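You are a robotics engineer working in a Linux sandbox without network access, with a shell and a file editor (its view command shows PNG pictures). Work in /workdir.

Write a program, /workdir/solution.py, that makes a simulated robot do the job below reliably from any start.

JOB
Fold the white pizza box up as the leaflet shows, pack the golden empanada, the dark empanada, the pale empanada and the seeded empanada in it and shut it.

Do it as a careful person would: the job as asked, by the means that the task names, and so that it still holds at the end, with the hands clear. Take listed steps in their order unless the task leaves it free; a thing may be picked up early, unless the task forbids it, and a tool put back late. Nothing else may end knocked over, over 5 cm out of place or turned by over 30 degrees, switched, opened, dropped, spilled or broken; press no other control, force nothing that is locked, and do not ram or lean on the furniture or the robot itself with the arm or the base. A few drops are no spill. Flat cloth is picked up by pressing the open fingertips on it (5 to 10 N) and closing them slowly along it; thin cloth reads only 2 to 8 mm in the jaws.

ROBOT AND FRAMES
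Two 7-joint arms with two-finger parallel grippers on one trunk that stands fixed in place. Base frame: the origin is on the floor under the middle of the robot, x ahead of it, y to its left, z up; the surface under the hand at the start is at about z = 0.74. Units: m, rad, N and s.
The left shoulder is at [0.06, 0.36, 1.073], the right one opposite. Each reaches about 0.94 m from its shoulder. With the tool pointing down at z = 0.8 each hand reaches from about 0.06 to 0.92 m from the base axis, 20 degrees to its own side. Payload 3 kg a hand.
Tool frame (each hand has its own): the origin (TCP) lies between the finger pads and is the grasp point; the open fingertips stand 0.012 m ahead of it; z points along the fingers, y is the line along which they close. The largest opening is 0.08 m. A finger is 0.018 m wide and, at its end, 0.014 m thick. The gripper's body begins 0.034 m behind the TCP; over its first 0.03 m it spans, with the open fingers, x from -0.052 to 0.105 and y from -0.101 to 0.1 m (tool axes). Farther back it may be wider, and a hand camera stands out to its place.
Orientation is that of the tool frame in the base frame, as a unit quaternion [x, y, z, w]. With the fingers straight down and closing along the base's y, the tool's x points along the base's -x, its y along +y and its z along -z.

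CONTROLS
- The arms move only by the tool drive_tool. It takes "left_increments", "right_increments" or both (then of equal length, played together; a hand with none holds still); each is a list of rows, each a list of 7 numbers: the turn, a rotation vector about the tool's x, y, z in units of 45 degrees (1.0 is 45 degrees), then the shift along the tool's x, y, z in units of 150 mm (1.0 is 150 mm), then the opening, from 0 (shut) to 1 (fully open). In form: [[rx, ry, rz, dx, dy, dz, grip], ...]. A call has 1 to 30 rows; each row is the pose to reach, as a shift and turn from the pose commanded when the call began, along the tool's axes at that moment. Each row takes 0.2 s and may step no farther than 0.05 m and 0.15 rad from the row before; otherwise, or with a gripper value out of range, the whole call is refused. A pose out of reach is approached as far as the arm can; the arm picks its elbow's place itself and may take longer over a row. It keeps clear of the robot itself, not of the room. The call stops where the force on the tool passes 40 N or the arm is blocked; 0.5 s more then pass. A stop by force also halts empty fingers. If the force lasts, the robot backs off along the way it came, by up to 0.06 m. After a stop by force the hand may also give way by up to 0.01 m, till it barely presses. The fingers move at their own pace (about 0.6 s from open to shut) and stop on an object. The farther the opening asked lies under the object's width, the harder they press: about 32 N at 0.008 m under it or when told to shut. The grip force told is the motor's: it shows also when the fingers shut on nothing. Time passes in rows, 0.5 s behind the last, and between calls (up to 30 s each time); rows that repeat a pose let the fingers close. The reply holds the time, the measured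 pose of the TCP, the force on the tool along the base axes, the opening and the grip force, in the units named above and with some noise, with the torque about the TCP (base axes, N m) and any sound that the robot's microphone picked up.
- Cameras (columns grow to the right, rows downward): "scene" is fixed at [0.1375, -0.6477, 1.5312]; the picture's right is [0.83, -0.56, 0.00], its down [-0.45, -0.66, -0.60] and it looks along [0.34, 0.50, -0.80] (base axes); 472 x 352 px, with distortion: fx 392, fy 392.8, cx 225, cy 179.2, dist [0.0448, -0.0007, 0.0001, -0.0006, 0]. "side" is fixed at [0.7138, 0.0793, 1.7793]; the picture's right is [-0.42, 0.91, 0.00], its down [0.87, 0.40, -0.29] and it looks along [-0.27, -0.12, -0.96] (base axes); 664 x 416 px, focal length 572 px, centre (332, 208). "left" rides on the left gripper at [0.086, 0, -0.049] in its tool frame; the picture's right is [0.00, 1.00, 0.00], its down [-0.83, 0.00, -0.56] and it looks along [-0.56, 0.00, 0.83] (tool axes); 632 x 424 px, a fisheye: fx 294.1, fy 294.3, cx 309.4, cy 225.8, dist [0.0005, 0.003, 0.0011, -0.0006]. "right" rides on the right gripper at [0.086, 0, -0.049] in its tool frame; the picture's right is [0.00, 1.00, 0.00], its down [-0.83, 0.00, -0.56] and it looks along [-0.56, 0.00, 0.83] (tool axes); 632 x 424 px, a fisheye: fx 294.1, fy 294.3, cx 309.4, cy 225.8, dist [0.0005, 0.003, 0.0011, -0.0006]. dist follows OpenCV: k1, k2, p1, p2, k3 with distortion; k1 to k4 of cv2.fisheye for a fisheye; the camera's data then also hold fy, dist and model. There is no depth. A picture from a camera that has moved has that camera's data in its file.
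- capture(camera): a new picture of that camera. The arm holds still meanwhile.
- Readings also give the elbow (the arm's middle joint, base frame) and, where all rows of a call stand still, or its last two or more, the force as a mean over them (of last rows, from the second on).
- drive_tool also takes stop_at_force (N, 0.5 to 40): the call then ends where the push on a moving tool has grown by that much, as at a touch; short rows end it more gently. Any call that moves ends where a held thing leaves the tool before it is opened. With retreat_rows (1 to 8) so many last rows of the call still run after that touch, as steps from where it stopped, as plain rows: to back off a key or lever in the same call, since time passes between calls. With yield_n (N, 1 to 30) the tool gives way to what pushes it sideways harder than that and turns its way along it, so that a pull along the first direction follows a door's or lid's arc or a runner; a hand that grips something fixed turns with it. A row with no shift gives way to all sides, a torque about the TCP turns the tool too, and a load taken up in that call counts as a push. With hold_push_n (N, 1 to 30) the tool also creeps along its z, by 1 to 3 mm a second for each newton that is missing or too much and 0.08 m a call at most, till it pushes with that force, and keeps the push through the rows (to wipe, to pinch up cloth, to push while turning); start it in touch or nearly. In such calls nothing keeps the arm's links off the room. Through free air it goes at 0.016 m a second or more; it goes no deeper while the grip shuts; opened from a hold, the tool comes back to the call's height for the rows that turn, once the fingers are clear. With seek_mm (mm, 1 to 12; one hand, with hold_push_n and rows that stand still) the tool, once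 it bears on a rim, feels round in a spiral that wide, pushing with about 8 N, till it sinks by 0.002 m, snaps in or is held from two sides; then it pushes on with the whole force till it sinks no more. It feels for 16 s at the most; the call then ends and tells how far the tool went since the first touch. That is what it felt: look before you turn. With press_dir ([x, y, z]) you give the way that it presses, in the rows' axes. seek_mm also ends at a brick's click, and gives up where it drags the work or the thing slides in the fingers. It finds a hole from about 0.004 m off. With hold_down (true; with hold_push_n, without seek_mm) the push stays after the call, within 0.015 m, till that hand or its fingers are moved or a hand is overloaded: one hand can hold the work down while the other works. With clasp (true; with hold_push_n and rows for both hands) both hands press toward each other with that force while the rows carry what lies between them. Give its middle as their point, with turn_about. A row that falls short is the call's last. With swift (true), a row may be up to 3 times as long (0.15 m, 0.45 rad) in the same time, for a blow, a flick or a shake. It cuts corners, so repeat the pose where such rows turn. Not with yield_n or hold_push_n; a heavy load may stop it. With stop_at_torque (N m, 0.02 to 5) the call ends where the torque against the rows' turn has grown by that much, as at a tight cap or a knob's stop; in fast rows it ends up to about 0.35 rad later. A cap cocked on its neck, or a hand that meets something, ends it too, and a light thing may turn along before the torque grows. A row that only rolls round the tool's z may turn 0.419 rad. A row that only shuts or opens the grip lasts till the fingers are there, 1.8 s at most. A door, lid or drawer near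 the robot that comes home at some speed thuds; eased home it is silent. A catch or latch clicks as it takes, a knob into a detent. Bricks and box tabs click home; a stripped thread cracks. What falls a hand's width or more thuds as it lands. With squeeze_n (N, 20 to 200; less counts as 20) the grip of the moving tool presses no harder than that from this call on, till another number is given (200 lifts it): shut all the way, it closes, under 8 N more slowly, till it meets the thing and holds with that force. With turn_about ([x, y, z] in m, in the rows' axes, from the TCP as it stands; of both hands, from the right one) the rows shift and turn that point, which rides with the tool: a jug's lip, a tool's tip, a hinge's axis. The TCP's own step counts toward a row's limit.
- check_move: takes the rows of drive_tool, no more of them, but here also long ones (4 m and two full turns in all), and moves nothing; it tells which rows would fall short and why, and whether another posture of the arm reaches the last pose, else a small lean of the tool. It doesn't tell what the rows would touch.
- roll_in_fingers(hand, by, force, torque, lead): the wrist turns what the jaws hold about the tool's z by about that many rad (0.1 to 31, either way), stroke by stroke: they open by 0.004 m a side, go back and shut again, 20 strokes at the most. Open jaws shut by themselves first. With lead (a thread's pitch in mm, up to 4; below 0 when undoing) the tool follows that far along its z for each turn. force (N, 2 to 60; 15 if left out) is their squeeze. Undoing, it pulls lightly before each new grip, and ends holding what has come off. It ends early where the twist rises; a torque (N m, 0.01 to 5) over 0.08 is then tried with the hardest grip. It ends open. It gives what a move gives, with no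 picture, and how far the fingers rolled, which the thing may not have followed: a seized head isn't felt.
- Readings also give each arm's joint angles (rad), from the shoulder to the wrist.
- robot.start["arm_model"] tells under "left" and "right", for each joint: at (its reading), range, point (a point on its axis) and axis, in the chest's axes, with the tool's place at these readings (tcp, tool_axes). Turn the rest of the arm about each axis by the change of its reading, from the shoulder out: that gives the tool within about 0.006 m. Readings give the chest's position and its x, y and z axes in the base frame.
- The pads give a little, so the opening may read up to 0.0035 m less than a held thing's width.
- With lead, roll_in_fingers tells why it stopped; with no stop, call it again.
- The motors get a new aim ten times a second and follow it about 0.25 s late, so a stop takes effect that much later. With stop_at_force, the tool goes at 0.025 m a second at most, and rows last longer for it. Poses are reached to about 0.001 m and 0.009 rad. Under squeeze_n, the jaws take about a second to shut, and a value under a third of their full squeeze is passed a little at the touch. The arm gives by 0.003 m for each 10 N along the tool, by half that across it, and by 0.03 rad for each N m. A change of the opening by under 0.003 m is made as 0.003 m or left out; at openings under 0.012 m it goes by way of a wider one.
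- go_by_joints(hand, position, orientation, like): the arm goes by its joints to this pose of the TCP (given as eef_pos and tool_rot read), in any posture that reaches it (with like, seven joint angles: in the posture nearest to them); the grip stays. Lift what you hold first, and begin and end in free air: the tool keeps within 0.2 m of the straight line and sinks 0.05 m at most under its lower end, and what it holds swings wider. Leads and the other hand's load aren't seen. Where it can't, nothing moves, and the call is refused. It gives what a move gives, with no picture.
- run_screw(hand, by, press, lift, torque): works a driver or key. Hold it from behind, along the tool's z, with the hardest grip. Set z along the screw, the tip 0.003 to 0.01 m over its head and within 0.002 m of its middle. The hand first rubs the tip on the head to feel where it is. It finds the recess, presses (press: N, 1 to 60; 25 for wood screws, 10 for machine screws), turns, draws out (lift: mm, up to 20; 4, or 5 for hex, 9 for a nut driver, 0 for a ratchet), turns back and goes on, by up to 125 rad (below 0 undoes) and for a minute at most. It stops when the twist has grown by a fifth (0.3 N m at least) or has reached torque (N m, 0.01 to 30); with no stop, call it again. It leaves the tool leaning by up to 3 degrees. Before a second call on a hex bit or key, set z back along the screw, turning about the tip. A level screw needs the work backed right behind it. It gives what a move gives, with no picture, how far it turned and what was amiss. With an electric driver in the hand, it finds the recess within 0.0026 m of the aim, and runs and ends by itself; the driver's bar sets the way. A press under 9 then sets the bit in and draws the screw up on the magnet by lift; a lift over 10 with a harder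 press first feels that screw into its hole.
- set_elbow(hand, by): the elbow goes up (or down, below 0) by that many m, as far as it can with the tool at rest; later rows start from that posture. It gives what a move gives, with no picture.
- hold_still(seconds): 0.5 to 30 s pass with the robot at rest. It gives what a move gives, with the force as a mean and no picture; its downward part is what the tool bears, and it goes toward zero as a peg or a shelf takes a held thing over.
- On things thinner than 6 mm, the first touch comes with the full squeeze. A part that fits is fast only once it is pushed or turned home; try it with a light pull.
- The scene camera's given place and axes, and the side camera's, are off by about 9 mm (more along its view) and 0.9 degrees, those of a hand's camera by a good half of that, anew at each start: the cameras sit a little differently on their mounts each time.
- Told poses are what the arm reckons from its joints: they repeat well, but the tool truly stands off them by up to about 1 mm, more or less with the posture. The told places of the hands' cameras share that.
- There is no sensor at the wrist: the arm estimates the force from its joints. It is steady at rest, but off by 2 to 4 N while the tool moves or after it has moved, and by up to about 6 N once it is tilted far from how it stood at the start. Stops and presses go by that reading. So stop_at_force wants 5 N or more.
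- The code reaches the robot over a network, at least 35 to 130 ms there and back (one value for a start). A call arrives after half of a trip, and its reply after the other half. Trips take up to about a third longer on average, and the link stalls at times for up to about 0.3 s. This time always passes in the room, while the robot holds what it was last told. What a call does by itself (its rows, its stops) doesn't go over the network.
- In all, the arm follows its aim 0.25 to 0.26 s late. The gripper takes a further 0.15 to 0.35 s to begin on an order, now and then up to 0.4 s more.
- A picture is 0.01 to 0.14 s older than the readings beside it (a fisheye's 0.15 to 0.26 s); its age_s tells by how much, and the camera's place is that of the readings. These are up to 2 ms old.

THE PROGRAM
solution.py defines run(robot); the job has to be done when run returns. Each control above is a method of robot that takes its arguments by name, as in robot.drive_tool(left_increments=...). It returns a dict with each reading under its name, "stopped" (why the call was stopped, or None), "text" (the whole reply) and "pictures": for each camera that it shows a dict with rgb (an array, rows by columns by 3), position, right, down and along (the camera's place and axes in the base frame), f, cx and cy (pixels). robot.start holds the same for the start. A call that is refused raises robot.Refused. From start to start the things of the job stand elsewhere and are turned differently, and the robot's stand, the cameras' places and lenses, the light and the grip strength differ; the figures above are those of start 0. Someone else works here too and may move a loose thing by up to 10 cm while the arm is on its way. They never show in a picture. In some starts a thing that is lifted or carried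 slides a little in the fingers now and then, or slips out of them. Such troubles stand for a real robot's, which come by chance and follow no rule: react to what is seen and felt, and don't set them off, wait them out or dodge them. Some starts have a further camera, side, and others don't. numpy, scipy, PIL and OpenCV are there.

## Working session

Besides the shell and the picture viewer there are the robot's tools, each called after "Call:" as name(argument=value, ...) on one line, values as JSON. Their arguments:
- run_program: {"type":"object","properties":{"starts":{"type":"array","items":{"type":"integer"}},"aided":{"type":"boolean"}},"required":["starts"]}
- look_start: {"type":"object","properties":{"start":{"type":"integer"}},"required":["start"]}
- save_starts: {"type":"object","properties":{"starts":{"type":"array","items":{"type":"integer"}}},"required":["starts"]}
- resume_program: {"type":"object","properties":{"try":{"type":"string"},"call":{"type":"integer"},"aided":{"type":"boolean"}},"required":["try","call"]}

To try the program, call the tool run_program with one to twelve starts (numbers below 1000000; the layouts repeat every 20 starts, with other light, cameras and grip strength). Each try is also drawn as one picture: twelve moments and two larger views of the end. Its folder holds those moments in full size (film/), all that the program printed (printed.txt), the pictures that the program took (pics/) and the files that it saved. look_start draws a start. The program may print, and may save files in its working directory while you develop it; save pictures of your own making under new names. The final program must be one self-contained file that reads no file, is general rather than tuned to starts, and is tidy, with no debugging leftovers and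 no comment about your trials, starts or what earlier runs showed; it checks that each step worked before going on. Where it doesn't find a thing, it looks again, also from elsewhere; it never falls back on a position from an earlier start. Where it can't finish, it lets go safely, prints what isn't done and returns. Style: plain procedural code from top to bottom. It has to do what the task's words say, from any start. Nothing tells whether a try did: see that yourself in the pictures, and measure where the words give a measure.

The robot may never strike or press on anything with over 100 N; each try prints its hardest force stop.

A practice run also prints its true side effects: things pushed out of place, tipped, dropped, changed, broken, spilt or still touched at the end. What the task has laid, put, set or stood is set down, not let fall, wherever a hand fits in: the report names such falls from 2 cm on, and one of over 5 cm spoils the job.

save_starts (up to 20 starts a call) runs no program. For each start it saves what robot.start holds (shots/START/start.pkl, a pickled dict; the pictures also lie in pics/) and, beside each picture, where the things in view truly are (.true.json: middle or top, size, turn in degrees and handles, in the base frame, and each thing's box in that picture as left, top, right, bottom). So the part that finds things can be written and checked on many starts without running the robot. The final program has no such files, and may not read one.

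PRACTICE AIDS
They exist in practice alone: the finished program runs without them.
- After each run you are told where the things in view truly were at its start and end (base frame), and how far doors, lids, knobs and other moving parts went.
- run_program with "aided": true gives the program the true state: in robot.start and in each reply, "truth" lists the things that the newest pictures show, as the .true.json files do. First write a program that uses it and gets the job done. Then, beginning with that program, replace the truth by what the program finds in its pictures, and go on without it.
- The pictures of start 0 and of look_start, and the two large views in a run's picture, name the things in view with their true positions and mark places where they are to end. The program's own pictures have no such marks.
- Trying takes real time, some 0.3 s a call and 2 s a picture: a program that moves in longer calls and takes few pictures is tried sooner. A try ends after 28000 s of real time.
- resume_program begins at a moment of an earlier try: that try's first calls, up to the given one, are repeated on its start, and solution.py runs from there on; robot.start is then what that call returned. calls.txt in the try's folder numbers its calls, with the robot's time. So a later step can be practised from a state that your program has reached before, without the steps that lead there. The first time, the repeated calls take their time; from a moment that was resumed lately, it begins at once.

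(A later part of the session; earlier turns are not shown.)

```bash
cd /workdir && sed -n 1050,1420p solution.py
```

```text
        return PANELS['back'].crease + turn(X, degrees) @ (-0.097, 0.168, 0.034), posture(90, -0.45 * degrees), (0, 0, 0)

    rest = S.angles['back'] + S.angles['lid']
    take_places(holding('left', (0, -0.09, WALL_TOP), -90, 20, 18), on_wing(rest)[0] + Z * 0.03, *on_wing(rest)[1:], 0.032)
    come_down('right', *on_wing(rest))
    grip('right', 0)
    if S.reply['right_width'] < 0.0015:
        raise Trouble('the fingers missed the wing')
    move('right', *(on_box(*on_wing(degrees)) for degrees in np.linspace(rest, 64, 16)[1:]))
    wait(6)
    S.angles.update(back=19, lid=0)
    move('right', *(on_box(*on_wing(degrees)) for degrees in np.linspace(64, 38, 6)[1:]))
    grip('right', 0.032)
    move('right', shifted('right', (0, -0.03, 0.05)))


def on_lid(degrees):
    """The right hand's open fingers against the lid's outside, once back wall and lid have turned that far in all."""
    lean = np.interp(degrees, (0, 90, 160, 180), (32, 32, 30, 20))
    crease = PANELS['back'].crease + turn(X, min(degrees, 90)) @ Y * 0.0509
    if degrees < 90 - lean:
        radius, contact = 0.1745, (-HALF_FINGER, 0, -0.006)
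    else:
        radius, contact = np.interp(degrees, (100, 135), (0.1565, 0.128)), (-HALF_FINGER, 0, TIP)
    if degrees > 180 - lean:
        radius, contact = radius - 2 * HALF_FINGER, (HALF_FINGER, 0, TIP)
    return crease + turn(X, degrees) @ (0, radius, -CARD / 2), posture(90, lean), contact


def sweep(first, last, **options):
    count = int(abs(last - first) / 4) + 2
    move('right', *(on_box(*on_lid(degrees)) for degrees in np.linspace(first, last, count)), **options)


def get_under_lid(pitch):
    """Hold the box by its front wall and bring the right fingers under the lid's end. Returns where the sweep begins."""
    first = max(S.angles['back'] + S.angles['lid'] - 10, 9)
    point, rotation, contact = on_lid(first)
    outside = np.array((0, 0.36, point[2]))
    take_places(holding('left', (0, -0.09, WALL_TOP), -90, pitch, 13), outside, rotation, contact, OPEN)
    come_down('right', outside, rotation, contact)
    return first


def raise_back():
    """Stand the back wall up with the lid; let go, it sinks back part of the way."""
    first = get_under_lid(20)
    S.angles.update(back=70, lid=0)
    sweep(first, 92)
    wait(3)
    sweep(92, 22)
    S.angles.update(back=40, lid=0)
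    move('right', shifted('right', Y * 0.05))


def tuck_in():
    """Turn the lid over and guide its flap in behind the front wall."""
    def guide(y, z):
        return on_box((0, y, z), posture(-90, 42), (-HALF_FINGER, 0, TIP))

    first = get_under_lid(42)
    S.angles.update(back=70, lid=20)
    sweep(first, 144)
    move('left', shifted('left', (0, -0.005, 0.01)), guide(-0.108, 0.086))
    sweep(144, 160)
    move('left', guide(-0.074, 0.086), step=0.006)
    together = np.linspace(0, 1, 5)[1:]
    if drive({'left': [guide(-0.074 - 0.001 * share, 0.086 - 0.014 * share) for share in together],
              'right': [on_box(*on_lid(160 + 7.5 * share)) for share in together]}):
        raise Trouble('the flap does not go in')
    move('left', guide(-0.115, 0.074), guide(-0.16, 0.14))


def shut_lid():
    """Tuck the flap in, unless it is in already, and press the lid down."""
    if lid_angle() < 168:
        tuck_in()
    else:
        fly('right', on_box(*on_lid(160), OPEN), ceiling())
    sweep(167.5, 180, stop_at_force=15)
    free = force('right')[2]
    for degrees in (181.5, 183, 184.5):
        if force('right')[2] - free < 8:
            move('right', on_box(*on_lid(degrees)))
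    wait(8)
    move('right', shifted('right', Z * 0.03), step=0.006)


# ---------------------------------------------------------------- packing

KINDS = ('golden', 'dark', 'pale', 'seeded')
SLOTS = np.array([(-0.045, 0.037, 0), (0.045, 0.037, 180), (-0.045, -0.031, 0), (0.045, -0.031, 180)])
RIM = np.array([(0.0435 * np.cos(a), 0.047 * np.sin(a) - 0.022, 0) for a in np.linspace(0, np.pi, 9)]
               + [(x, -0.022, 0) for x in (-0.022, 0, 0.022)])
FOOTPRINT = np.vstack([RIM, (0, 0, 0), [(x, y, 0) for x in (-0.009, 0.009) for y in (-0.04, 0.04)]])
BOX_CORNER = np.array([0.1015, 0.0916, WALL_TOP])
OVER_WALL = 0.075
OVER_BOARD = 0.05
PALM_OVER_WALL = 0.0095


def kind_of(empanada):
    if not 0.69 < empanada.tint < 0.85:
        return 'pale' if empanada.tint > 0.8 else 'dark'
    return 'seeded' if empanada.specks > 0.027 else 'golden'


def in_box(place):
    """Where a place on the table (x, y, yaw) lies in the box's frame."""
    return np.array([*to_box((*place[:2], TABLE))[:2], place[2] - S.box[2]])


def ground(place):
    """How high what lies at that place rests over the table."""
    if np.all(np.abs(in_frame(np.array([*place[:2], 0]), S.board))[:2] < BOARD[0, :2]):
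        return BOARD_TOP
    return CARD if np.all(np.abs(in_box(place)[:2]) < BOX_CORNER[:2]) else 0


def over(place, height, yaw, opening=None):
    return np.array([place[0], place[1], TABLE + height + TIP]), posture(yaw), opening


def holds(newtons=0.6):
    """Whether the left fingers press on something; a reading that says no is taken again."""
    if S.reply['left_grasp_force'] < newtons:
        wait(0.6)
    return S.reply['left_grasp_force'] >= newtons


def close_softly():
    """Close the left fingers on an empanada with about 3 N.

    They move by whole millimetres, and squeeze on unless that takes them a little past the opening asked. So their
    width is read at several steps on the way, and the last step asked for is a third of a millimetre short."""
    widest = S.aim['left'][2]
    for opening in (0.0472, 0.0462, 0.0452, 0.0442):
        widths = []
        for step in np.linspace(widest, opening + 0.004, int((widest - opening) / 0.0035)):
            grip('left', step)
            widths.append(S.reply['left_width'])
        gone = np.array(widths) - widths[-1]
        width = widths[-1] + np.mean(gone - np.round(gone, 3))
        grip('left', width - round(width - opening, 3) + 0.00033)
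        wait(0.6)
        if holds(1.1):
            return
    raise Trouble('the fingers find no empanada')


def nearest_empanada(view, place, extent):
    found = find_empanadas(view, place, extent, ground(place) + 0.01)
    if not found:
        raise Trouble('the empanada is no longer there')
    return min(found, key=lambda empanada: np.linalg.norm(empanada.place[:2] - place[:2]))


def hand_yaw(place):
    """The left hand's turn along a place's direction, or against it if that suits the wrist better."""
    return min((place[2], place[2] + 180), key=lambda yaw: abs(wrap(yaw - heading(place[:2] - SHOULDER['left']) - 138)))


def fingertips(opening):
    return np.array([(x, s * (opening / 2 + y), 0) for x in (-HALF_FINGER, 0, HALF_FINGER) for y in (0, FINGER) for s in (-1, 1)])


def clearance(points, place, empanadas, height):
    """How far points, given in the frame of a place, stay off these empanadas and off what else stands above that height."""
    points = points @ turn(Z, place[2]).T + [*place[:2], 0]
    gaps = [beyond_rim(in_frame(points, empanada)) for empanada in empanadas]
    gaps += [(np.abs(in_frame(points, middle)) - corner)[:, :2].max(1)
             for middle, corner in ((S.box, BOX_CORNER), (S.board, BOARD[0])) if corner[2] > height]
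    return np.min(gaps)


def lower(place, height, yaw):
    """The fingertips down to that height beside an empanada, the last of the way so slowly that a touch does no harm."""
    move('left', over(place, ground(place) + 0.033, yaw))
    move('left', over(place, height, yaw), step=0.002, stop_at_force=6)


def push_clear(place, others):
    """Push an empanada with the shut fingers to where they can get round it."""
    def plan(way, length):
        forward = np.array([*turn(Z, way)[:2, 0], 0])
        behind = -(RIM @ turn(Z, place[2] - way).T)[:, 0].min() + HALF_FINGER
        start = np.array([*(place - forward * (behind + 0.006))[:2], way])
        pushed = place + forward * length
        end = start + forward * (length + (0.006 if height else 0.012))
        room = min(0.008, clearance(fingertips(0.066), pushed, others, height),
                   *(clearance(fingertips(0), spot, others, BOARD_TOP) for spot in np.linspace(start, end, 4)),
                   *(clearance(RIM, spot, others, height) + 0.005 for spot in np.linspace(place, pushed, 3)[1:]))
        on_edge = any(ground(pushed + shift) != height for shift in 0.02 * np.array([X, -X, Y, -Y]))
        return room - 0.05 * length - 0.004 * on_edge, start, end, end - forward * 0.005

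    height = ground(place)
    options = (plan(way, length) for way in range(0, 360, 10) for length in (0.015, 0.03, 0.045, 0.06, 0.08))
    _, start, *stops = max(options, key=lambda option: option[0])
    yaw = hand_yaw(start)
    fly('left', over(start, OVER_WALL, yaw, 0), OVER_WALL)
    lower(start, BOARD_TOP + 0.0025, yaw)
    for stop in stops:
        move('left', over(stop, BOARD_TOP + 0.0025, yaw), step=0.004)


def pick(place, others):
    """Take the empanada there across its middle, low and softly. Returns the hand's turn against it."""
    yaw = hand_yaw(place)
    view = view_from('left', place[:2] + turn(Z, yaw)[:2, 0] * 0.035, 0.2, yaw, 0)
    place = nearest_empanada(view, place, 0.03).place
    yaw += wrap(2 * (place[2] - yaw)) / 2
    openings = [opening for opening in (0.066, 0.06) if clearance(fingertips(opening), place, others, ground(place)) > 0.004]
    if not openings:
        push_clear(place, others)
        raise Trouble('the empanada had to be pushed clear first')
    fly('left', over(place, OVER_WALL, yaw, openings[0]), OVER_WALL)
    if np.linalg.norm(nearest_empanada(snap('left'), place, 0.03).place[:2] - place[:2]) > 0.007:
        raise Trouble('the empanada has moved')
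    beside_box = np.all(np.abs(in_box(place)[:2]) < BOX_CORNER[:2] + 0.12)
    lower(place, max(ground(place) + 0.002, PALM_OVER_WALL * beside_box), yaw)
    close_softly()
    return wrap(yaw - place[2])


def check_hold():
    if not holds():
        raise Trouble('the empanada has slipped out')


def put(slot, flip):
    """Carry the empanada low to the box, lift it over the front wall and set it down on the floor."""
    gate, place, yaw = to_base((slot[0], -0.16, 0)), to_base((*slot[:2], 0)), S.box[2] + slot[2] + flip
    height = OVER_BOARD if to_box(tool('left')[0])[1] < -0.14 else OVER_WALL
    rise('left', height)
    check_hold()
    fly('left', over(gate, height, yaw), height)
    check_hold()
    move('left', over(gate, OVER_WALL, yaw), *[over(place, OVER_WALL, yaw)] * 2, over(place, OVER_BOARD, yaw))
    check_hold()
    drive({'left': [over(place, PALM_OVER_WALL, yaw)]}, stop_at_force=7)
    grip('left', 0.056)
    rise('left', OVER_WALL)


def look_into_box(laid):
    """Where empanadas lie in the box, in its frame: those seen, and any that was laid there and does not show."""
    found = find_empanadas(look(None, 'left'), S.box, 0.1, CARD + 0.01)
    seen = [in_box(empanada.place) for empanada in found if ground(empanada.place) == CARD]
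    return seen + [place for place in laid if all(np.linalg.norm((place - other)[:2]) > 0.035 for other in seen)]


def room_among(packed):
    """The place for one more empanada and the fingers: the first free slot, moved as far as it takes to clear the others."""
    def cost(place):
        points = FOOTPRINT @ turn(Z, place[2]).T + [*place[:2], 0]
        overlap = sum(np.maximum(-beyond_rim(in_frame(points, other)), 0).sum() for other in packed)
        return 2 * overlap + min(np.linalg.norm(place - slot) + 0.01 * (k // 2) + 0.001 * k for k, slot in enumerate(SLOTS))

    return min((np.array([x, y, yaw]) for x in np.arange(-0.048, 0.049, 0.003) for y in np.arange(-0.033, 0.042, 0.002)
                for yaw in (0, 180)), key=cost)


def find_loose(places):
    """The empanadas outside the box, the clearest first, sought from over these places."""
    for middle in places:
        view = view_from('left', (min(middle[0], 0.62), min(middle[1], 0.36)), 0.34)
        _, S.board = max((0.5, S.board), find_board(view), key=lambda hit: hit[0])
        found = [empanada for empanada in find_empanadas(view, middle, 0.22, BOARD_TOP + 0.01)
                 if ground(empanada.place) != CARD and empanada.score > 0.63]
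        if found:
            return found
    return []


def pack():
    """Lay the empanadas into the box, the back row first, till all four lie there and none outside."""
    park('right', ceiling())
    laid = []
    for _ in range(16):
        packed, board = look_into_box(laid), S.board[:2]
        lacking = len(KINDS) - len(packed)
        elsewhere = [(board + to_base(-Y * 0.1)[:2]) / 2, to_base(-Y * 0.14), board + (0.1, 0.1), board - (0.1, -0.1)]
        loose = find_loose([board] + (elsewhere if lacking > 0 else []))
        if not loose:
            if lacking > 0:
                raise Trouble('an empanada is not to be found')
            park('left', ceiling())
            return
        first = min(loose[:max(lacking, 1)], key=lambda empanada: KINDS.index(kind_of(empanada)))
        try:
            slot = room_among(packed)
            put(slot, pick(first.place, [empanada.place for empanada in loose if empanada is not first]))
            laid.append(slot)
        except Trouble as trouble:
            print(trouble)
            if 0.03 < S.aim['left'][2] < 0.056:
                if holds():
                    drive({'left': [over(tool('left')[0], PALM_OVER_WALL, heading(tool('left')[1][:, 0]))]}, stop_at_force=6)
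                grip('left', 0.058)
    raise Trouble('the empanadas do not get into the box')


# ---------------------------------------------------------------- the job

def work(stage, panel, action, done):
    """Do a step at its place, and again till the picture shows that it has worked."""
    for _ in range(6):
        if done():
            return
        bring_to(stage)
        attempt(action, panel)
    if not done():
        raise Trouble(f'the {panel} does not stay as it should')


def crease(name, stage, fold, least, aim):
    """Overfold a panel by as much as it springs back, and by more if it then still stands short."""
    def action():
        angle = min(held[-1] * aim / S.angles[name] if S.angles[name] > 0.45 * held[-1] else aim / SPRING_BACK, 172)
        fold(name, angle)
        held.append(angle)

    held = [np.inf]
    work(stage, name, action, lambda: S.angles[name] >= least)


def lid_angle():
    return S.angles['back'] + S.angles['lid']


def do_job(to_do):
    survey()
    look()
    for side in SIDES:
        crease(side + ' wall', side + ' wall', fold_up, 83, 88)
    to_do.remove('side walls')
    for side in SIDES:
        for end in ENDS:
            crease(f'{side} {end} ear', side + ' ears', fold_ear, 78, 83 if end == 'front' else 85)
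    to_do.remove('ears')
    work('front', 'front', fold_front, lambda: S.clicks >= 2 and S.angles['front'] > 85)
    S.fast = FRONT_HOME
    S.angles.update(FRONT_HOME)
    to_do.remove('front wall')
    for side in SIDES:
        crease(side + ' wing', side + ' wing', fold_up, 87.5, 89)
    crease('flap', 'lid', fold_up, 65, 71)
    to_do.remove('wings and flap')
    work('lid', 'back', lift_lid, lambda: lid_angle() > 15)
    work('lid', 'back', raise_back, lambda: S.angles['back'] > 28)
    to_do.remove('back wall')
    pack()
    to_do.remove('packing')
    work('lid', 'back', shut_lid, lambda: lid_angle() > 178.5)
    to_do.remove('shutting the lid')


def run(robot):
    S.robot, S.reply, S.clicks = robot, robot.start, 0
    S.box, S.doubted = np.array([0.5, -0.2, 180.0]), np.zeros(2)
    S.angles, S.fast = dict.fromkeys(PANELS, 0.0), {}
    S.aim = {hand: (*tool(hand), OPEN) for hand in HANDS}
    to_do = ['side walls', 'ears', 'front wall', 'wings and flap', 'back wall', 'packing', 'shutting the lid']
    try:
        do_job(to_do)
    except (Trouble, robot.Refused) as trouble:
        print(f'Given up, as {trouble}. Not done: {", ".join(to_do)}.')
        with suppress(Trouble, robot.Refused):
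            let_go()
```

Call:
run_program(starts=[100,101,102,103,104,105,106,107,108,109,110,111], aided=false)

```text
start 100: the program ran to its end; ended at 1129 s after 606 calls; force stops 0; side effects: none; picture: runs/075_start100/film.png
truly, at the start (base frame, m): white pizza box middle [0.485, -0.126, 0.741], turned 156.0 degrees; golden empanada middle [0.522, 0.342, 0.767], turned -68.0 degrees; white pizza box inside top [0.484, -0.128, 0.743], turned 156.0 degrees; dark empanada middle [0.451, 0.305, 0.767], turned -61.0 degrees; pale empanada middle [0.575, 0.232, 0.767], turned -59.0 degrees; seeded empanada middle [0.503, 0.198, 0.767], turned -66.0 degrees; serving board middle [0.51, 0.269, 0.747], turned -154.0 degrees; white pizza box front wall middle [0.534, -0.019, 0.741], turned to -0.0 degrees (shut 90.0, open 0.0); white pizza box wall top middle [0.545, 0.007, 0.741], turned to -0.0 degrees (shut 90.0, open 0.0); white pizza box right side middle [0.369, -0.073, 0.741], turned to 0.0 degrees (shut 90.0, open 0.0); white pizza box right front ear middle [0.418, 0.033, 0.741], turned to -0.0 degrees (shut 90.0, open 0.0); white pizza box inner wall middle [0.557, 0.033, 0.741], turned to -0.0 degrees (shut 90.0, open 0.0); white pizza box left side middle [0.601, -0.178, 0.741], turned to 0.0 degrees (shut 90.0, open 0.0); white pizza box left front ear middle [0.649, -0.071, 0.741], turned to -0.0 degrees (shut 90.0, open 0.0); white pizza box back wall middle [0.437, -0.233, 0.741], turned to -0.0 degrees (shut 90.0, open 0.0); white pizza box right back ear middle [0.321, -0.18, 0.741], turned to 0.0 degrees (shut 90.0, open 0.0)
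truly, at the end (base frame, m): white pizza box middle [0.504, -0.082, 0.741], turned -176.0 degrees; golden empanada middle [0.552, -0.116, 0.756], turned -178.0 degrees; white pizza box inside top [0.504, -0.083, 0.743], turned -176.0 degrees; dark empanada middle [0.461, -0.123, 0.756], turned 4.0 degrees; pale empanada middle [0.548, -0.047, 0.756], turned -174.0 degrees; seeded empanada middle [0.454, -0.054, 0.756], turned 7.0 degrees; serving board middle [0.51, 0.269, 0.747], turned -154.0 degrees; white pizza box lid middle [0.504, -0.088, 0.789], turned to 93.8 degrees (shut 90.0, open 0.0); white pizza box wall top middle [0.497, 0.007, 0.793], turned to 81.5 degrees (shut 90.0, open 0.0); white pizza box right lid wing middle [0.408, -0.093, 0.769], turned to 90.9 degrees (shut 90.0, open 0.0); white pizza box right side middle [0.402, -0.09, 0.767], turned to 89.6 degrees (shut 90.0, open 0.0); white pizza box inner wall middle [0.497, 0.003, 0.768], turned to 97.6 degrees (shut 90.0, open 0.0); white pizza box lid flap middle [0.497, -0.001, 0.765], turned to 86.1 degrees (shut 90.0, open 0.0); white pizza box back wall middle [0.511, -0.174, 0.767], turned to 88.4 degrees (shut 90.0, open 0.0); white pizza box front wall middle [0.497, 0.01, 0.767], turned to 89.5 degrees (shut 90.0, open 0.0); white pizza box left lid wing middle [0.601, -0.078, 0.769], turned to 90.3 degrees (shut 90.0, open 0.0)
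truly, parts that move: white pizza box front wall turns from 90 (shut) to 0 (open) degrees: -0 at the start, -2.1 to 90.9 on the way, 89.5 at the end; white pizza box wall top turns from 90 (shut) to 0 (open) degrees: -0 at the start, -0.2 to 97.9 on the way, 81.5 at the end; white pizza box right side turns from 90 (shut) to 0 (open) degrees: 0 at the start, 0 to 146.8 on the way, 89.6 at the end; white pizza box right front ear turns from 90 (shut) to 0 (open) degrees: -0 at the start, -27.9 to 142.9 on the way, 89.6 at the end; white pizza box inner wall turns from 90 (shut) to 0 (open) degrees: -0 at the start, -0 to 107.1 on the way, 97.6 at the end; white pizza box left side turns from 90 (shut) to 0 (open) degrees: 0 at the start, 0 to 148.4 on the way, 89.6 at the end; white pizza box left front ear turns from 90 (shut) to 0 (open) degrees: -0 at the start, -34.7 to 142.1 on the way, 89.6 at the end; white pizza box back wall turns from 90 (shut) to 0 (open) degrees: -0 at the start, -0.5 to 90.5 on the way, 88.4 at the end

start 101: the program ran to its end; ended at 1173 s after 650 calls; force stops 0; side effects: none; picture: runs/075_start101/film.png
truly, at the start (base frame, m): white pizza box middle [0.455, -0.273, 0.741], turned 171.0 degrees; golden empanada middle [0.431, 0.119, 0.767], turned 117.0 degrees; white pizza box inside top [0.455, -0.275, 0.743], turned 171.0 degrees; dark empanada middle [0.499, 0.161, 0.767], turned 124.0 degrees; pale empanada middle [0.37, 0.224, 0.767], turned 126.0 degrees; seeded empanada middle [0.439, 0.263, 0.767], turned 119.0 degrees; white pizza box front wall middle [0.473, -0.157, 0.741], turned to -0.0 degrees (shut 90.0, open 0.0); white pizza box left side middle [0.581, -0.292, 0.741], turned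 to 0.0 degrees (shut 90.0, open 0.0); white pizza box left front ear middle [0.598, -0.176, 0.741], turned to -0.0 degrees (shut 90.0, open 0.0); white pizza box wall top middle [0.477, -0.129, 0.741], turned to -0.0 degrees (shut 90.0, open 0.0); white pizza box inner wall middle [0.481, -0.101, 0.741], turned to -0.0 degrees (shut 90.0, open 0.0); white pizza box back wall middle [0.438, -0.389, 0.741], turned to -0.0 degrees (shut 90.0, open 0.0); white pizza box right side middle [0.33, -0.254, 0.741], turned to 0.0 degrees (shut 90.0, open 0.0); white pizza box left back ear middle [0.563, -0.408, 0.741], turned to 0.0 degrees (shut 90.0, open 0.0); white pizza box right front ear middle [0.347, -0.138, 0.741], turned to -0.0 degrees (shut 90.0, open 0.0); leaflet middle [0.791, -0.179, 0.873], turned -92.0 degrees
truly, at the end (base frame, m): white pizza box middle [0.502, -0.08, 0.741], turned -176.0 degrees; golden empanada middle [0.552, -0.114, 0.756], turned -172.0 degrees; white pizza box inside top [0.502, -0.081, 0.743], turned -176.0 degrees; dark empanada middle [0.458, -0.12, 0.756], turned 4.0 degrees; pale empanada middle [0.545, -0.045, 0.756], turned -175.0 degrees; seeded empanada middle [0.454, -0.049, 0.756], turned 3.0 degrees; white pizza box lid middle [0.502, -0.087, 0.789], turned to 94.5 degrees (shut 90.0, open 0.0); white pizza box wall top middle [0.496, 0.009, 0.793], turned to 81.4 degrees (shut 90.0, open 0.0); serving board middle [0.438, 0.192, 0.747], turned 31.0 degrees; white pizza box right lid wing middle [0.406, -0.09, 0.769], turned to 92.4 degrees (shut 90.0, open 0.0); white pizza box right side middle [0.4, -0.086, 0.767], turned to 89.6 degrees (shut 90.0, open 0.0); white pizza box right back ear middle [0.434, -0.173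, 0.767], turned to 89.5 degrees (shut 90.0, open 0.0); white pizza box inner wall middle [0.496, 0.005, 0.768], turned to 97.7 degrees (shut 90.0, open 0.0); white pizza box lid flap middle [0.496, 0.0, 0.765], turned to 85.3 degrees (shut 90.0, open 0.0); white pizza box front wall middle [0.496, 0.012, 0.767], turned to 89.5 degrees (shut 90.0, open 0.0); white pizza box back wall middle [0.508, -0.172, 0.767], turned to 87.7 degrees (shut 90.0, open 0.0)
truly, parts that move: white pizza box front wall turns from 90 (shut) to 0 (open) degrees: -0 at the start, -0 to 90.7 on the way, 89.5 at the end; white pizza box left side turns from 90 (shut) to 0 (open) degrees: 0 at the start, 0 to 148.4 on the way, 89.6 at the end; white pizza box left front ear turns from 90 (shut) to 0 (open) degrees: -0 at the start, -34.9 to 144.6 on the way, 89.6 at the end; white pizza box wall top turns from 90 (shut) to 0 (open) degrees: -0 at the start, -0 to 97.9 on the way, 81.4 at the end; white pizza box inner wall turns from 90 (shut) to 0 (open) degrees: -0 at the start, -0 to 107 on the way, 97.7 at the end; white pizza box back wall turns from 90 (shut) to 0 (open) degrees: -0 at the start, -0.6 to 90.5 on the way, 87.7 at the end; white pizza box right side turns from 90 (shut) to 0 (open) degrees: 0 at the start, 0 to 146.9 on the way, 89.6 at the end; white pizza box left back ear turns from 90 (shut) to 0 (open) degrees: 0 at the start, -34.8 to 147.6 on the way, 89.6 at the end

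start 102: the program ran to its end; ended at 1195 s after 660 calls; force stops 0; side effects: none; picture: runs/075_start102/film.png
truly, at the start (base frame, m): white pizza box middle [0.474, -0.227, 0.741], turned 153.0 degrees; golden empanada middle [0.482, 0.18, 0.767], turned 109.0 degrees; white pizza box inside top [0.473, -0.228, 0.743], turned 153.0 degrees; dark empanada middle [0.555, 0.213, 0.767], turned 116.0 degrees; pale empanada middle [0.435, 0.292, 0.767], turned 118.0 degrees; seeded empanada middle [0.51, 0.322, 0.767], turned 111.0 degrees; serving board middle [0.499, 0.252, 0.747], turned 23.0 degrees; leaflet middle [0.826, -0.155, 0.873], turned -92.0 degrees; white pizza box inner wall middle [0.553, -0.071, 0.741], turned to -0.0 degrees (shut 90.0, open 0.0); white pizza box left front ear middle [0.64, -0.179, 0.741], turned to -0.0 degrees (shut 90.0, open 0.0); white pizza box wall top middle [0.54, -0.096, 0.741], turned to -0.0 degrees (shut 90.0, open 0.0); white pizza box front wall middle [0.527, -0.122, 0.741], turned to -0.0 degrees (shut 90.0, open 0.0); white pizza box left side middle [0.587, -0.284, 0.741], turned to 0.0 degrees (shut 90.0, open 0.0); white pizza box right front ear middle [0.413, -0.064, 0.741], turned to -0.0 degrees (shut 90.0, open 0.0); white pizza box right side middle [0.36, -0.169, 0.741], turned to 0.0 degrees (shut 90.0, open 0.0); white pizza box left back ear middle [0.534, -0.388, 0.741], turned to 0.0 degrees (shut 90.0, open 0.0)
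truly, at the end (base frame, m): white pizza box middle [0.503, -0.084, 0.741], turned -175.0 degrees; golden empanada middle [0.546, -0.118, 0.756], turned 175.0 degrees; white pizza box inside top [0.503, -0.086, 0.743], turned -175.0 degrees; dark empanada middle [0.469, -0.124, 0.756], turned 5.0 degrees; pale empanada middle [0.543, -0.048, 0.756], turned -176.0 degrees; seeded empanada middle [0.465, -0.055, 0.756], turned -3.0 degrees; white pizza box lid middle [0.504, -0.091, 0.789], turned to 94.5 degrees (shut 90.0, open 0.0); serving board middle [0.499, 0.252, 0.747], turned 23.0 degrees; white pizza box wall top middle [0.495, 0.004, 0.793], turned to 81.5 degrees (shut 90.0, open 0.0); white pizza box right lid wing middle [0.407, -0.097, 0.769], turned to 90.7 degrees (shut 90.0, open 0.0); white pizza box right side middle [0.402, -0.093, 0.767], turned to 89.8 degrees (shut 90.0, open 0.0); white pizza box right back ear middle [0.438, -0.178, 0.767], turned to 89.5 degrees (shut 90.0, open 0.0); white pizza box inner wall middle [0.496, 0.001, 0.768], turned to 97.6 degrees (shut 90.0, open 0.0); white pizza box lid flap middle [0.496, -0.004, 0.765], turned to 85.3 degrees (shut 90.0, open 0.0); white pizza box front wall middle [0.495, 0.008, 0.767], turned to 89.5 degrees (shut 90.0, open 0.0); white pizza box back wall middle [0.511, -0.176, 0.767], turned to 87.7 degrees (shut 90.0, open 0.0)
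truly, parts that move: white pizza box inner wall turns from 90 (shut) to 0 (open) degrees: -0 at the start, -0 to 109.5 on the way, 97.6 at the end; white pizza box left front ear turns from 90 (shut) to 0 (open) degrees: -0 at the start, -33.5 to 142.8 on the way, 89.6 at the end; white pizza box wall top turns from 90 (shut) to 0 (open) degrees: -0 at the start, -0 to 98 on the way, 81.5 at the end; white pizza box front wall turns from 90 (shut) to 0 (open) degrees: -0 at the start, -0 to 90.7 on the way, 89.5 at the end; white pizza box left side turns from 90 (shut) to 0 (open) degrees: 0 at the start, 0 to 148.1 on the way, 89.6 at the end; white pizza box right front ear turns from 90 (shut) to 0 (open) degrees: -0 at the start, -28 to 140.8 on the way, 89.6 at the end; white pizza box right side turns from 90 (shut) to 0 (open) degrees: 0 at the start, 0 to 146.8 on the way, 89.8 at the end; white pizza box left back ear turns from 90 (shut) to 0 (open) degrees: 0 at the start, -33.4 to 147.6 on the way, 89.5 at the end
the box has moved
the empanada has moved
the box has moved

start 103: the program ran to its end; ended at 1192 s after 633 calls; force stops 0; side effects: none; picture: runs/075_start103/film.png
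truly, at the start (base frame, m): white pizza box middle [0.532, -0.13, 0.741], turned 156.0 degrees; golden empanada middle [0.696, 0.368, 0.767], turned -41.0 degrees; white pizza box inside top [0.532, -0.132, 0.743], turned 156.0 degrees; dark empanada middle [0.65, 0.303, 0.767], turned -34.0 degrees; pale empanada middle [0.793, 0.294, 0.767], turned -32.0 degrees; seeded empanada middle [0.744, 0.231, 0.767], turned -39.0 degrees; white pizza box back wall middle [0.484, -0.237, 0.741], turned to -0.0 degrees (shut 90.0, open 0.0); white pizza box left side middle [0.648, -0.183, 0.741], turned to 0.0 degrees (shut 90.0, open 0.0); white pizza box right side middle [0.417, -0.078, 0.741], turned to 0.0 degrees (shut 90.0, open 0.0); white pizza box front wall middle [0.581, -0.023, 0.741], turned to -0.0 degrees (shut 90.0, open 0.0); white pizza box left back ear middle [0.6, -0.289, 0.741], turned to 0.0 degrees (shut 90.0, open 0.0); white pizza box right back ear middle [0.369, -0.184, 0.741], turned to 0.0 degrees (shut 90.0, open 0.0); white pizza box wall top middle [0.593, 0.003, 0.741], turned to -0.0 degrees (shut 90.0, open 0.0); white pizza box left front ear middle [0.697, -0.075, 0.741], turned to -0.0 degrees (shut 90.0, open 0.0); white pizza box right front ear middle [0.465, 0.029, 0.741], turned to -0.0 degrees (shut 90.0, open 0.0); white pizza box lid middle [0.438, -0.339, 0.741], turned to 0.0 degrees (shut 90.0, open 0.0)
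truly, at the end (base frame, m): white pizza box middle [0.501, -0.08, 0.741], turned -176.0 degrees; golden empanada middle [0.552, -0.114, 0.756], turned -176.0 degrees; white pizza box inside top [0.501, -0.082, 0.743], turned -176.0 degrees; dark empanada middle [0.459, -0.12, 0.756], turned 4.0 degrees; pale empanada middle [0.547, -0.046, 0.756], turned -175.0 degrees; seeded empanada middle [0.455, -0.052, 0.756], turned 3.0 degrees; white pizza box lid middle [0.501, -0.087, 0.789], turned to 94.5 degrees (shut 90.0, open 0.0); white pizza box wall top middle [0.494, 0.008, 0.793], turned to 80.9 degrees (shut 90.0, open 0.0); white pizza box right lid wing middle [0.405, -0.092, 0.769], turned to 91.1 degrees (shut 90.0, open 0.0); white pizza box right side middle [0.4, -0.088, 0.767], turned to 90.3 degrees (shut 90.0, open 0.0); white pizza box right front ear middle [0.422, 0.003, 0.767], turned to 89.6 degrees (shut 90.0, open 0.0); white pizza box right back ear middle [0.435, -0.174, 0.767], turned to 89.5 degrees (shut 90.0, open 0.0); white pizza box inner wall middle [0.494, 0.005, 0.769], turned to 98.2 degrees (shut 90.0, open 0.0); white pizza box lid flap middle [0.495, 0.0, 0.765], turned to 85.3 degrees (shut 90.0, open 0.0); white pizza box front wall middle [0.494, 0.012, 0.767], turned to 89.5 degrees (shut 90.0, open 0.0); white pizza box back wall middle [0.508, -0.172, 0.767], turned to 87.7 degrees (shut 90.0, open 0.0)
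truly, parts that move: white pizza box back wall turns from 90 (shut) to 0 (open) degrees: -0 at the start, -0.6 to 90.5 on the way, 87.7 at the end; white pizza box left side turns from 90 (shut) to 0 (open) degrees: 0 at the start, 0 to 148.3 on the way, 89.6 at the end; white pizza box right side turns from 90 (shut) to 0 (open) degrees: 0 at the start, 0 to 146.7 on the way, 90.3 at the end; white pizza box front wall turns from 90 (shut) to 0 (open) degrees: -0 at the start, -0.1 to 90.6 on the way, 89.5 at the end; white pizza box left back ear turns from 90 (shut) to 0 (open) degrees: 0 at the start, -34.5 to 146.9 on the way, 89.5 at the end; white pizza box right back ear turns from 90 (shut) to 0 (open) degrees: 0 at the start, -27.9 to 147.8 on the way, 89.5 at the end; white pizza box wall top turns from 90 (shut) to 0 (open) degrees: -0 at the start, -0 to 98 on the way, 80.9 at the end; white pizza box left front ear turns from 90 (shut) to 0 (open) degrees: -0 at the start, -34.5 to 142.8 on the way, 89.6 at the end
the box has moved

start 104: the program ran to its end; ended at 1236 s after 653 calls; force stops 0; side effects: none; picture: runs/075_start104/film.png
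truly, at the start (base frame, m): white pizza box middle [0.442, 0.016, 0.741], turned -167.0 degrees; golden empanada middle [0.386, 0.367, 0.767], turned 69.0 degrees; white pizza box inside top [0.442, 0.014, 0.743], turned -167.0 degrees; dark empanada middle [0.463, 0.345, 0.767], turned 76.0 degrees; pale empanada middle [0.423, 0.482, 0.767], turned 78.0 degrees; seeded empanada middle [0.499, 0.457, 0.767], turned 71.0 degrees; serving board middle [0.445, 0.411, 0.747], turned -17.0 degrees; white pizza box front wall middle [0.416, 0.13, 0.741], turned to -0.0 degrees (shut 90.0, open 0.0); white pizza box right side middle [0.318, -0.012, 0.741], turned to 0.0 degrees (shut 90.0, open 0.0); white pizza box wall top middle [0.41, 0.159, 0.741], turned to -0.0 degrees (shut 90.0, open 0.0); white pizza box right front ear middle [0.292, 0.103, 0.741], turned to -0.0 degrees (shut 90.0, open 0.0); white pizza box back wall middle [0.468, -0.098, 0.741], turned to -0.0 degrees (shut 90.0, open 0.0); white pizza box inner wall middle [0.404, 0.186, 0.741], turned to -0.0 degrees (shut 90.0, open 0.0); white pizza box left side middle [0.566, 0.044, 0.741], turned to 0.0 degrees (shut 90.0, open 0.0); white pizza box right back ear middle [0.344, -0.126, 0.741], turned to 0.0 degrees (shut 90.0, open 0.0); white pizza box left front ear middle [0.54, 0.158, 0.741], turned to -0.0 degrees (shut 90.0, open 0.0)
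truly, at the end (base frame, m): white pizza box middle [0.503, -0.082, 0.741], turned -176.0 degrees; golden empanada middle [0.549, -0.117, 0.756], turned -179.0 degrees; white pizza box inside top [0.503, -0.084, 0.743], turned -176.0 degrees; dark empanada middle [0.461, -0.123, 0.756], turned 4.0 degrees; pale empanada middle [0.545, -0.048, 0.756], turned -177.0 degrees; seeded empanada middle [0.458, -0.053, 0.756], turned 3.0 degrees; serving board middle [0.445, 0.411, 0.747], turned -17.0 degrees; white pizza box lid middle [0.504, -0.09, 0.789], turned to 94.5 degrees (shut 90.0, open 0.0); white pizza box wall top middle [0.498, 0.006, 0.793], turned to 80.9 degrees (shut 90.0, open 0.0); white pizza box right lid wing middle [0.407, -0.093, 0.769], turned to 91.3 degrees (shut 90.0, open 0.0); white pizza box right side middle [0.402, -0.089, 0.767], turned to 89.7 degrees (shut 90.0, open 0.0); white pizza box right front ear middle [0.425, 0.001, 0.767], turned to 89.6 degrees (shut 90.0, open 0.0); white pizza box right back ear middle [0.436, -0.176, 0.767], turned to 89.5 degrees (shut 90.0, open 0.0); white pizza box inner wall middle [0.498, 0.002, 0.769], turned to 98.2 degrees (shut 90.0, open 0.0); white pizza box lid flap middle [0.498, -0.002, 0.765], turned to 85.3 degrees (shut 90.0, open 0.0); white pizza box front wall middle [0.497, 0.009, 0.767], turned to 89.5 degrees (shut 90.0, open 0.0)
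truly, parts that move: white pizza box front wall turns from 90 (shut) to 0 (open) degrees: -0 at the start, -0.9 to 91 on the way, 89.5 at the end; white pizza box right side turns from 90 (shut) to 0 (open) degrees: 0 at the start, 0 to 148.3 on the way, 89.7 at the end; white pizza box wall top turns from 90 (shut) to 0 (open) degrees: -0 at the start, -0 to 97.7 on the way, 80.9 at the end; white pizza box right front ear turns from 90 (shut) to 0 (open) degrees: -0 at the start, -34.3 to 143.1 on the way, 89.6 at the end; white pizza box back wall turns from 90 (shut) to 0 (open) degrees: -0 at the start, -0.5 to 90.5 on the way, 87.7 at the end; white pizza box inner wall turns from 90 (shut) to 0 (open) degrees: -0 at the start, -0 to 109.3 on the way, 98.2 at the end; white pizza box left side turns from 90 (shut) to 0 (open) degrees: 0 at the start, 0 to 147.6 on the way, 89.6 at the end; white pizza box right back ear turns from 90 (shut) to 0 (open) degrees: 0 at the start, -34.2 to 149 on the way, 89.5 at the end

start 105: the program ran to its end; ended at 1291 s after 679 calls; force stops 1, the hardest at 40 N; side effects: none; picture: runs/075_start105/film.png
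truly, at the start (base frame, m): white pizza box middle [0.459, -0.329, 0.741], turned 15.0 degrees; golden empanada middle [0.533, 0.225, 0.767], turned 49.0 degrees; white pizza box inside top [0.458, -0.327, 0.743], turned 15.0 degrees; dark empanada middle [0.598, 0.179, 0.767], turned 56.0 degrees; pale empanada middle [0.607, 0.322, 0.767], turned 58.0 degrees; seeded empanada middle [0.67, 0.273, 0.767], turned 51.0 degrees; white pizza box right side middle [0.581, -0.295, 0.741], turned to 0.0 degrees (shut 90.0, open 0.0); serving board middle [0.603, 0.247, 0.747], turned -37.0 degrees; white pizza box right back ear middle [0.55, -0.183, 0.741], turned to 0.0 degrees (shut 90.0, open 0.0); white pizza box back wall middle [0.428, -0.216, 0.741], turned to -0.0 degrees (shut 90.0, open 0.0); white pizza box right front ear middle [0.612, -0.409, 0.741], turned to -0.0 degrees (shut 90.0, open 0.0); white pizza box right lid wing middle [0.51, -0.074, 0.741], turned to 0.0 degrees (shut 90.0, open 0.0); leaflet middle [0.838, -0.195, 0.873], turned -89.0 degrees; white pizza box front wall middle [0.49, -0.442, 0.741], turned to -0.0 degrees (shut 90.0, open 0.0); white pizza box lid middle [0.398, -0.108, 0.741], turned to 0.0 degrees (shut 90.0, open 0.0); white pizza box wall top middle [0.497, -0.47, 0.741], turned to -0.0 degrees (shut 90.0, open 0.0)
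truly, at the end (base frame, m): white pizza box middle [0.503, -0.081, 0.741], turned -175.0 degrees; golden empanada middle [0.55, -0.115, 0.756], turned -177.0 degrees; white pizza box inside top [0.503, -0.083, 0.743], turned -175.0 degrees; dark empanada middle [0.458, -0.121, 0.756], turned 4.0 degrees; pale empanada middle [0.548, -0.046, 0.756], turned -173.0 degrees; seeded empanada middle [0.453, -0.053, 0.756], turned 7.0 degrees; white pizza box lid middle [0.504, -0.088, 0.789], turned to 94.5 degrees (shut 90.0, open 0.0); white pizza box wall top middle [0.496, 0.007, 0.793], turned to 81.1 degrees (shut 90.0, open 0.0); white pizza box right lid wing middle [0.407, -0.093, 0.769], turned to 90.0 degrees (shut 90.0, open 0.0); white pizza box right side middle [0.402, -0.089, 0.767], turned to 89.6 degrees (shut 90.0, open 0.0); white pizza box right front ear middle [0.424, 0.001, 0.767], turned to 89.6 degrees (shut 90.0, open 0.0); white pizza box right back ear middle [0.437, -0.175, 0.767], turned to 89.5 degrees (shut 90.0, open 0.0); white pizza box inner wall middle [0.496, 0.003, 0.768], turned to 98.0 degrees (shut 90.0, open 0.0); white pizza box lid flap middle [0.497, -0.001, 0.765], turned to 85.3 degrees (shut 90.0, open 0.0); white pizza box front wall middle [0.496, 0.011, 0.767], turned to 89.5 degrees (shut 90.0, open 0.0); white pizza box back wall middle [0.51, -0.173, 0.767], turned to 87.7 degrees (shut 90.0, open 0.0)
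truly, parts that move: white pizza box right side turns from 90 (shut) to 0 (open) degrees: 0 at the start, 0 to 146.7 on the way, 89.6 at the end; white pizza box right back ear turns from 90 (shut) to 0 (open) degrees: 0 at the start, -27.9 to 148.9 on the way, 89.5 at the end; white pizza box back wall turns from 90 (shut) to 0 (open) degrees: -0 at the start, -0.2 to 90.5 on the way, 87.7 at the end; white pizza box right front ear turns from 90 (shut) to 0 (open) degrees: -0 at the start, -27.9 to 143.9 on the way, 89.6 at the end; white pizza box right lid wing turns from 90 (shut) to 0 (open) degrees: 0 at the start, 0 to 152 on the way, 90 at the end; white pizza box front wall turns from 90 (shut) to 0 (open) degrees: -0 at the start, -0 to 90.6 on the way, 89.5 at the end; white pizza box lid turns from 90 (shut) to 0 (open) degrees: 0 at the start, -1.6 to 94.5 on the way, 94.5 at the end; white pizza box wall top turns from 90 (shut) to 0 (open) degrees: -0 at the start, -0.6 to 97.8 on the way, 81.1 at the end
the box does not slide

start 106: the program ran to its end; ended at 1193 s after 655 calls; force stops 0; side effects: none; picture: runs/075_start106/film.png
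truly, at the start (base frame, m): white pizza box middle [0.429, -0.177, 0.741], turned 170.0 degrees; golden empanada middle [0.42, 0.296, 0.767], turned -25.0 degrees; white pizza box inside top [0.428, -0.178, 0.743], turned 170.0 degrees; dark empanada middle [0.393, 0.221, 0.767], turned -18.0 degrees; pale empanada middle [0.533, 0.252, 0.767], turned -16.0 degrees; seeded empanada middle [0.503, 0.178, 0.767], turned -23.0 degrees; white pizza box front wall middle [0.45, -0.061, 0.741], turned to -0.0 degrees (shut 90.0, open 0.0); white pizza box left front ear middle [0.575, -0.084, 0.741], turned to -0.0 degrees (shut 90.0, open 0.0); white pizza box left side middle [0.554, -0.2, 0.741], turned to 0.0 degrees (shut 90.0, open 0.0); white pizza box wall top middle [0.455, -0.033, 0.741], turned to -0.0 degrees (shut 90.0, open 0.0); white pizza box inner wall middle [0.461, -0.005, 0.741], turned to -0.0 degrees (shut 90.0, open 0.0); white pizza box back wall middle [0.407, -0.292, 0.741], turned to -0.0 degrees (shut 90.0, open 0.0); white pizza box left back ear middle [0.532, -0.315, 0.741], turned to 0.0 degrees (shut 90.0, open 0.0); white pizza box right front ear middle [0.325, -0.038, 0.741], turned to -0.0 degrees (shut 90.0, open 0.0); white pizza box right side middle [0.304, -0.153, 0.741], turned to 0.0 degrees (shut 90.0, open 0.0); serving board middle [0.461, 0.234, 0.747], turned -111.0 degrees
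truly, at the end (base frame, m): white pizza box middle [0.493, -0.072, 0.741], turned -176.0 degrees; golden empanada middle [0.538, -0.107, 0.756], turned 180.0 degrees; white pizza box inside top [0.493, -0.074, 0.743], turned -176.0 degrees; dark empanada middle [0.45, -0.112, 0.756], turned 2.0 degrees; pale empanada middle [0.535, -0.038, 0.756], turned -176.0 degrees; seeded empanada middle [0.446, -0.044, 0.756], turned 1.0 degrees; serving board middle [0.461, 0.234, 0.747], turned -111.0 degrees; white pizza box lid middle [0.493, -0.079, 0.789], turned to 94.1 degrees (shut 90.0, open 0.0); white pizza box wall top middle [0.486, 0.016, 0.793], turned to 80.2 degrees (shut 90.0, open 0.0); white pizza box right lid wing middle [0.396, -0.083, 0.769], turned to 91.2 degrees (shut 90.0, open 0.0); white pizza box right side middle [0.391, -0.079, 0.767], turned to 89.6 degrees (shut 90.0, open 0.0); white pizza box right back ear middle [0.426, -0.166, 0.767], turned to 89.5 degrees (shut 90.0, open 0.0); white pizza box inner wall middle [0.487, 0.012, 0.769], turned to 98.9 degrees (shut 90.0, open 0.0); white pizza box lid flap middle [0.487, 0.008, 0.765], turned to 85.8 degrees (shut 90.0, open 0.0); white pizza box front wall middle [0.486, 0.019, 0.767], turned to 89.5 degrees (shut 90.0, open 0.0); white pizza box back wall middle [0.499, -0.165, 0.767], turned to 88.1 degrees (shut 90.0, open 0.0)
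truly, parts that move: white pizza box front wall turns from 90 (shut) to 0 (open) degrees: -0 at the start, -0 to 91.1 on the way, 89.5 at the end; white pizza box left front ear turns from 90 (shut) to 0 (open) degrees: -0 at the start, -35.8 to 140.8 on the way, 89.6 at the end; white pizza box left side turns from 90 (shut) to 0 (open) degrees: 0 at the start, 0 to 148.6 on the way, 89.6 at the end; white pizza box wall top turns from 90 (shut) to 0 (open) degrees: -0 at the start, -0.1 to 98.1 on the way, 80.2 at the end; white pizza box inner wall turns from 90 (shut) to 0 (open) degrees: -0 at the start, -0 to 109.2 on the way, 98.9 at the end; white pizza box back wall turns from 90 (shut) to 0 (open) degrees: -0 at the start, -0.4 to 90.5 on the way, 88.1 at the end; white pizza box left back ear turns from 90 (shut) to 0 (open) degrees: 0 at the start, -35.7 to 147.9 on the way, 89.5 at the end; white pizza box right front ear turns from 90 (shut) to 0 (open) degrees: -0 at the start, -30 to 142.3 on the way, 89.6 at the end
the box has moved

start 107: the program ran to its end; ended at 1151 s after 624 calls; force stops 0; side effects: none; picture: runs/075_start107/film.png
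truly, at the start (base frame, m): white pizza box middle [0.409, -0.141, 0.741], turned -172.0 degrees; golden empanada middle [0.391, 0.314, 0.767], turned -25.0 degrees; white pizza box inside top [0.409, -0.142, 0.743], turned -172.0 degrees; dark empanada middle [0.364, 0.239, 0.767], turned -18.0 degrees; pale empanada middle [0.504, 0.27, 0.767], turned -16.0 degrees; seeded empanada middle [0.474, 0.196, 0.767], turned -23.0 degrees; serving board middle [0.431, 0.252, 0.747], turned -111.0 degrees; white pizza box left side middle [0.534, -0.123, 0.741], turned to 0.0 degrees (shut 90.0, open 0.0); white pizza box left front ear middle [0.518, -0.006, 0.741], turned to -0.0 degrees (shut 90.0, open 0.0); white pizza box front wall middle [0.392, -0.025, 0.741], turned to -0.0 degrees (shut 90.0, open 0.0); white pizza box wall top middle [0.388, 0.004, 0.741], turned to -0.0 degrees (shut 90.0, open 0.0); white pizza box inner wall middle [0.384, 0.032, 0.741], turned to 0.0 degrees (shut 90.0, open 0.0); white pizza box left back ear middle [0.551, -0.238, 0.741], turned to 0.0 degrees (shut 90.0, open 0.0); white pizza box back wall middle [0.425, -0.257, 0.741], turned to -0.0 degrees (shut 90.0, open 0.0); white pizza box right side middle [0.283, -0.159, 0.741], turned to 0.0 degrees (shut 90.0, open 0.0); white pizza box right front ear middle [0.266, -0.042, 0.741], turned to -0.0 degrees (shut 90.0, open 0.0)
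truly, at the end (base frame, m): white pizza box middle [0.505, -0.083, 0.741], turned -176.0 degrees; golden empanada middle [0.552, -0.117, 0.756], turned -180.0 degrees; white pizza box inside top [0.505, -0.084, 0.743], turned -176.0 degrees; dark empanada middle [0.461, -0.123, 0.756], turned 4.0 degrees; pale empanada middle [0.548, -0.049, 0.756], turned -176.0 degrees; seeded empanada middle [0.456, -0.055, 0.756], turned 2.0 degrees; serving board middle [0.431, 0.252, 0.747], turned -111.0 degrees; white pizza box lid middle [0.505, -0.09, 0.79], turned to 94.1 degrees (shut 90.0, open 0.0); white pizza box wall top middle [0.498, 0.006, 0.793], turned to 81.0 degrees (shut 90.0, open 0.0); white pizza box right lid wing middle [0.409, -0.094, 0.77], turned to 91.3 degrees (shut 90.0, open 0.0); white pizza box right side middle [0.403, -0.09, 0.767], turned to 89.7 degrees (shut 90.0, open 0.0); white pizza box right front ear middle [0.426, 0.0, 0.767], turned to 89.6 degrees (shut 90.0, open 0.0); white pizza box right back ear middle [0.438, -0.176, 0.767], turned to 89.5 degrees (shut 90.0, open 0.0); white pizza box inner wall middle [0.499, 0.002, 0.768], turned to 98.1 degrees (shut 90.0, open 0.0); white pizza box lid flap middle [0.499, -0.003, 0.766], turned to 85.7 degrees (shut 90.0, open 0.0); white pizza box front wall middle [0.498, 0.009, 0.767], turned to 89.5 degrees (shut 90.0, open 0.0)
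truly, parts that move: white pizza box left side turns from 90 (shut) to 0 (open) degrees: 0 at the start, 0 to 147.2 on the way, 89.6 at the end; white pizza box left front ear turns from 90 (shut) to 0 (open) degrees: -0 at the start, -29.4 to 141.4 on the way, 89.6 at the end; white pizza box front wall turns from 90 (shut) to 0 (open) degrees: -0 at the start, -0 to 90.9 on the way, 89.5 at the end; white pizza box wall top turns from 90 (shut) to 0 (open) degrees: -0 at the start, -0 to 98 on the way, 81 at the end; white pizza box inner wall turns from 90 (shut) to 0 (open) degrees: 0 at the start, 0 to 109.8 on the way, 98.1 at the end; white pizza box left back ear turns from 90 (shut) to 0 (open) degrees: 0 at the start, -29.4 to 148.2 on the way, 89.4 at the end; white pizza box back wall turns from 90 (shut) to 0 (open) degrees: -0 at the start, -0.6 to 90.5 on the way, 87.6 at the end; white pizza box right side turns from 90 (shut) to 0 (open) degrees: 0 at the start, 0 to 147.3 on the way, 89.7 at the end
the empanada has moved

start 108: the program ran to its end; ended at 1210 s after 642 calls; force stops 0; side effects: none; picture: runs/075_start108/film.png
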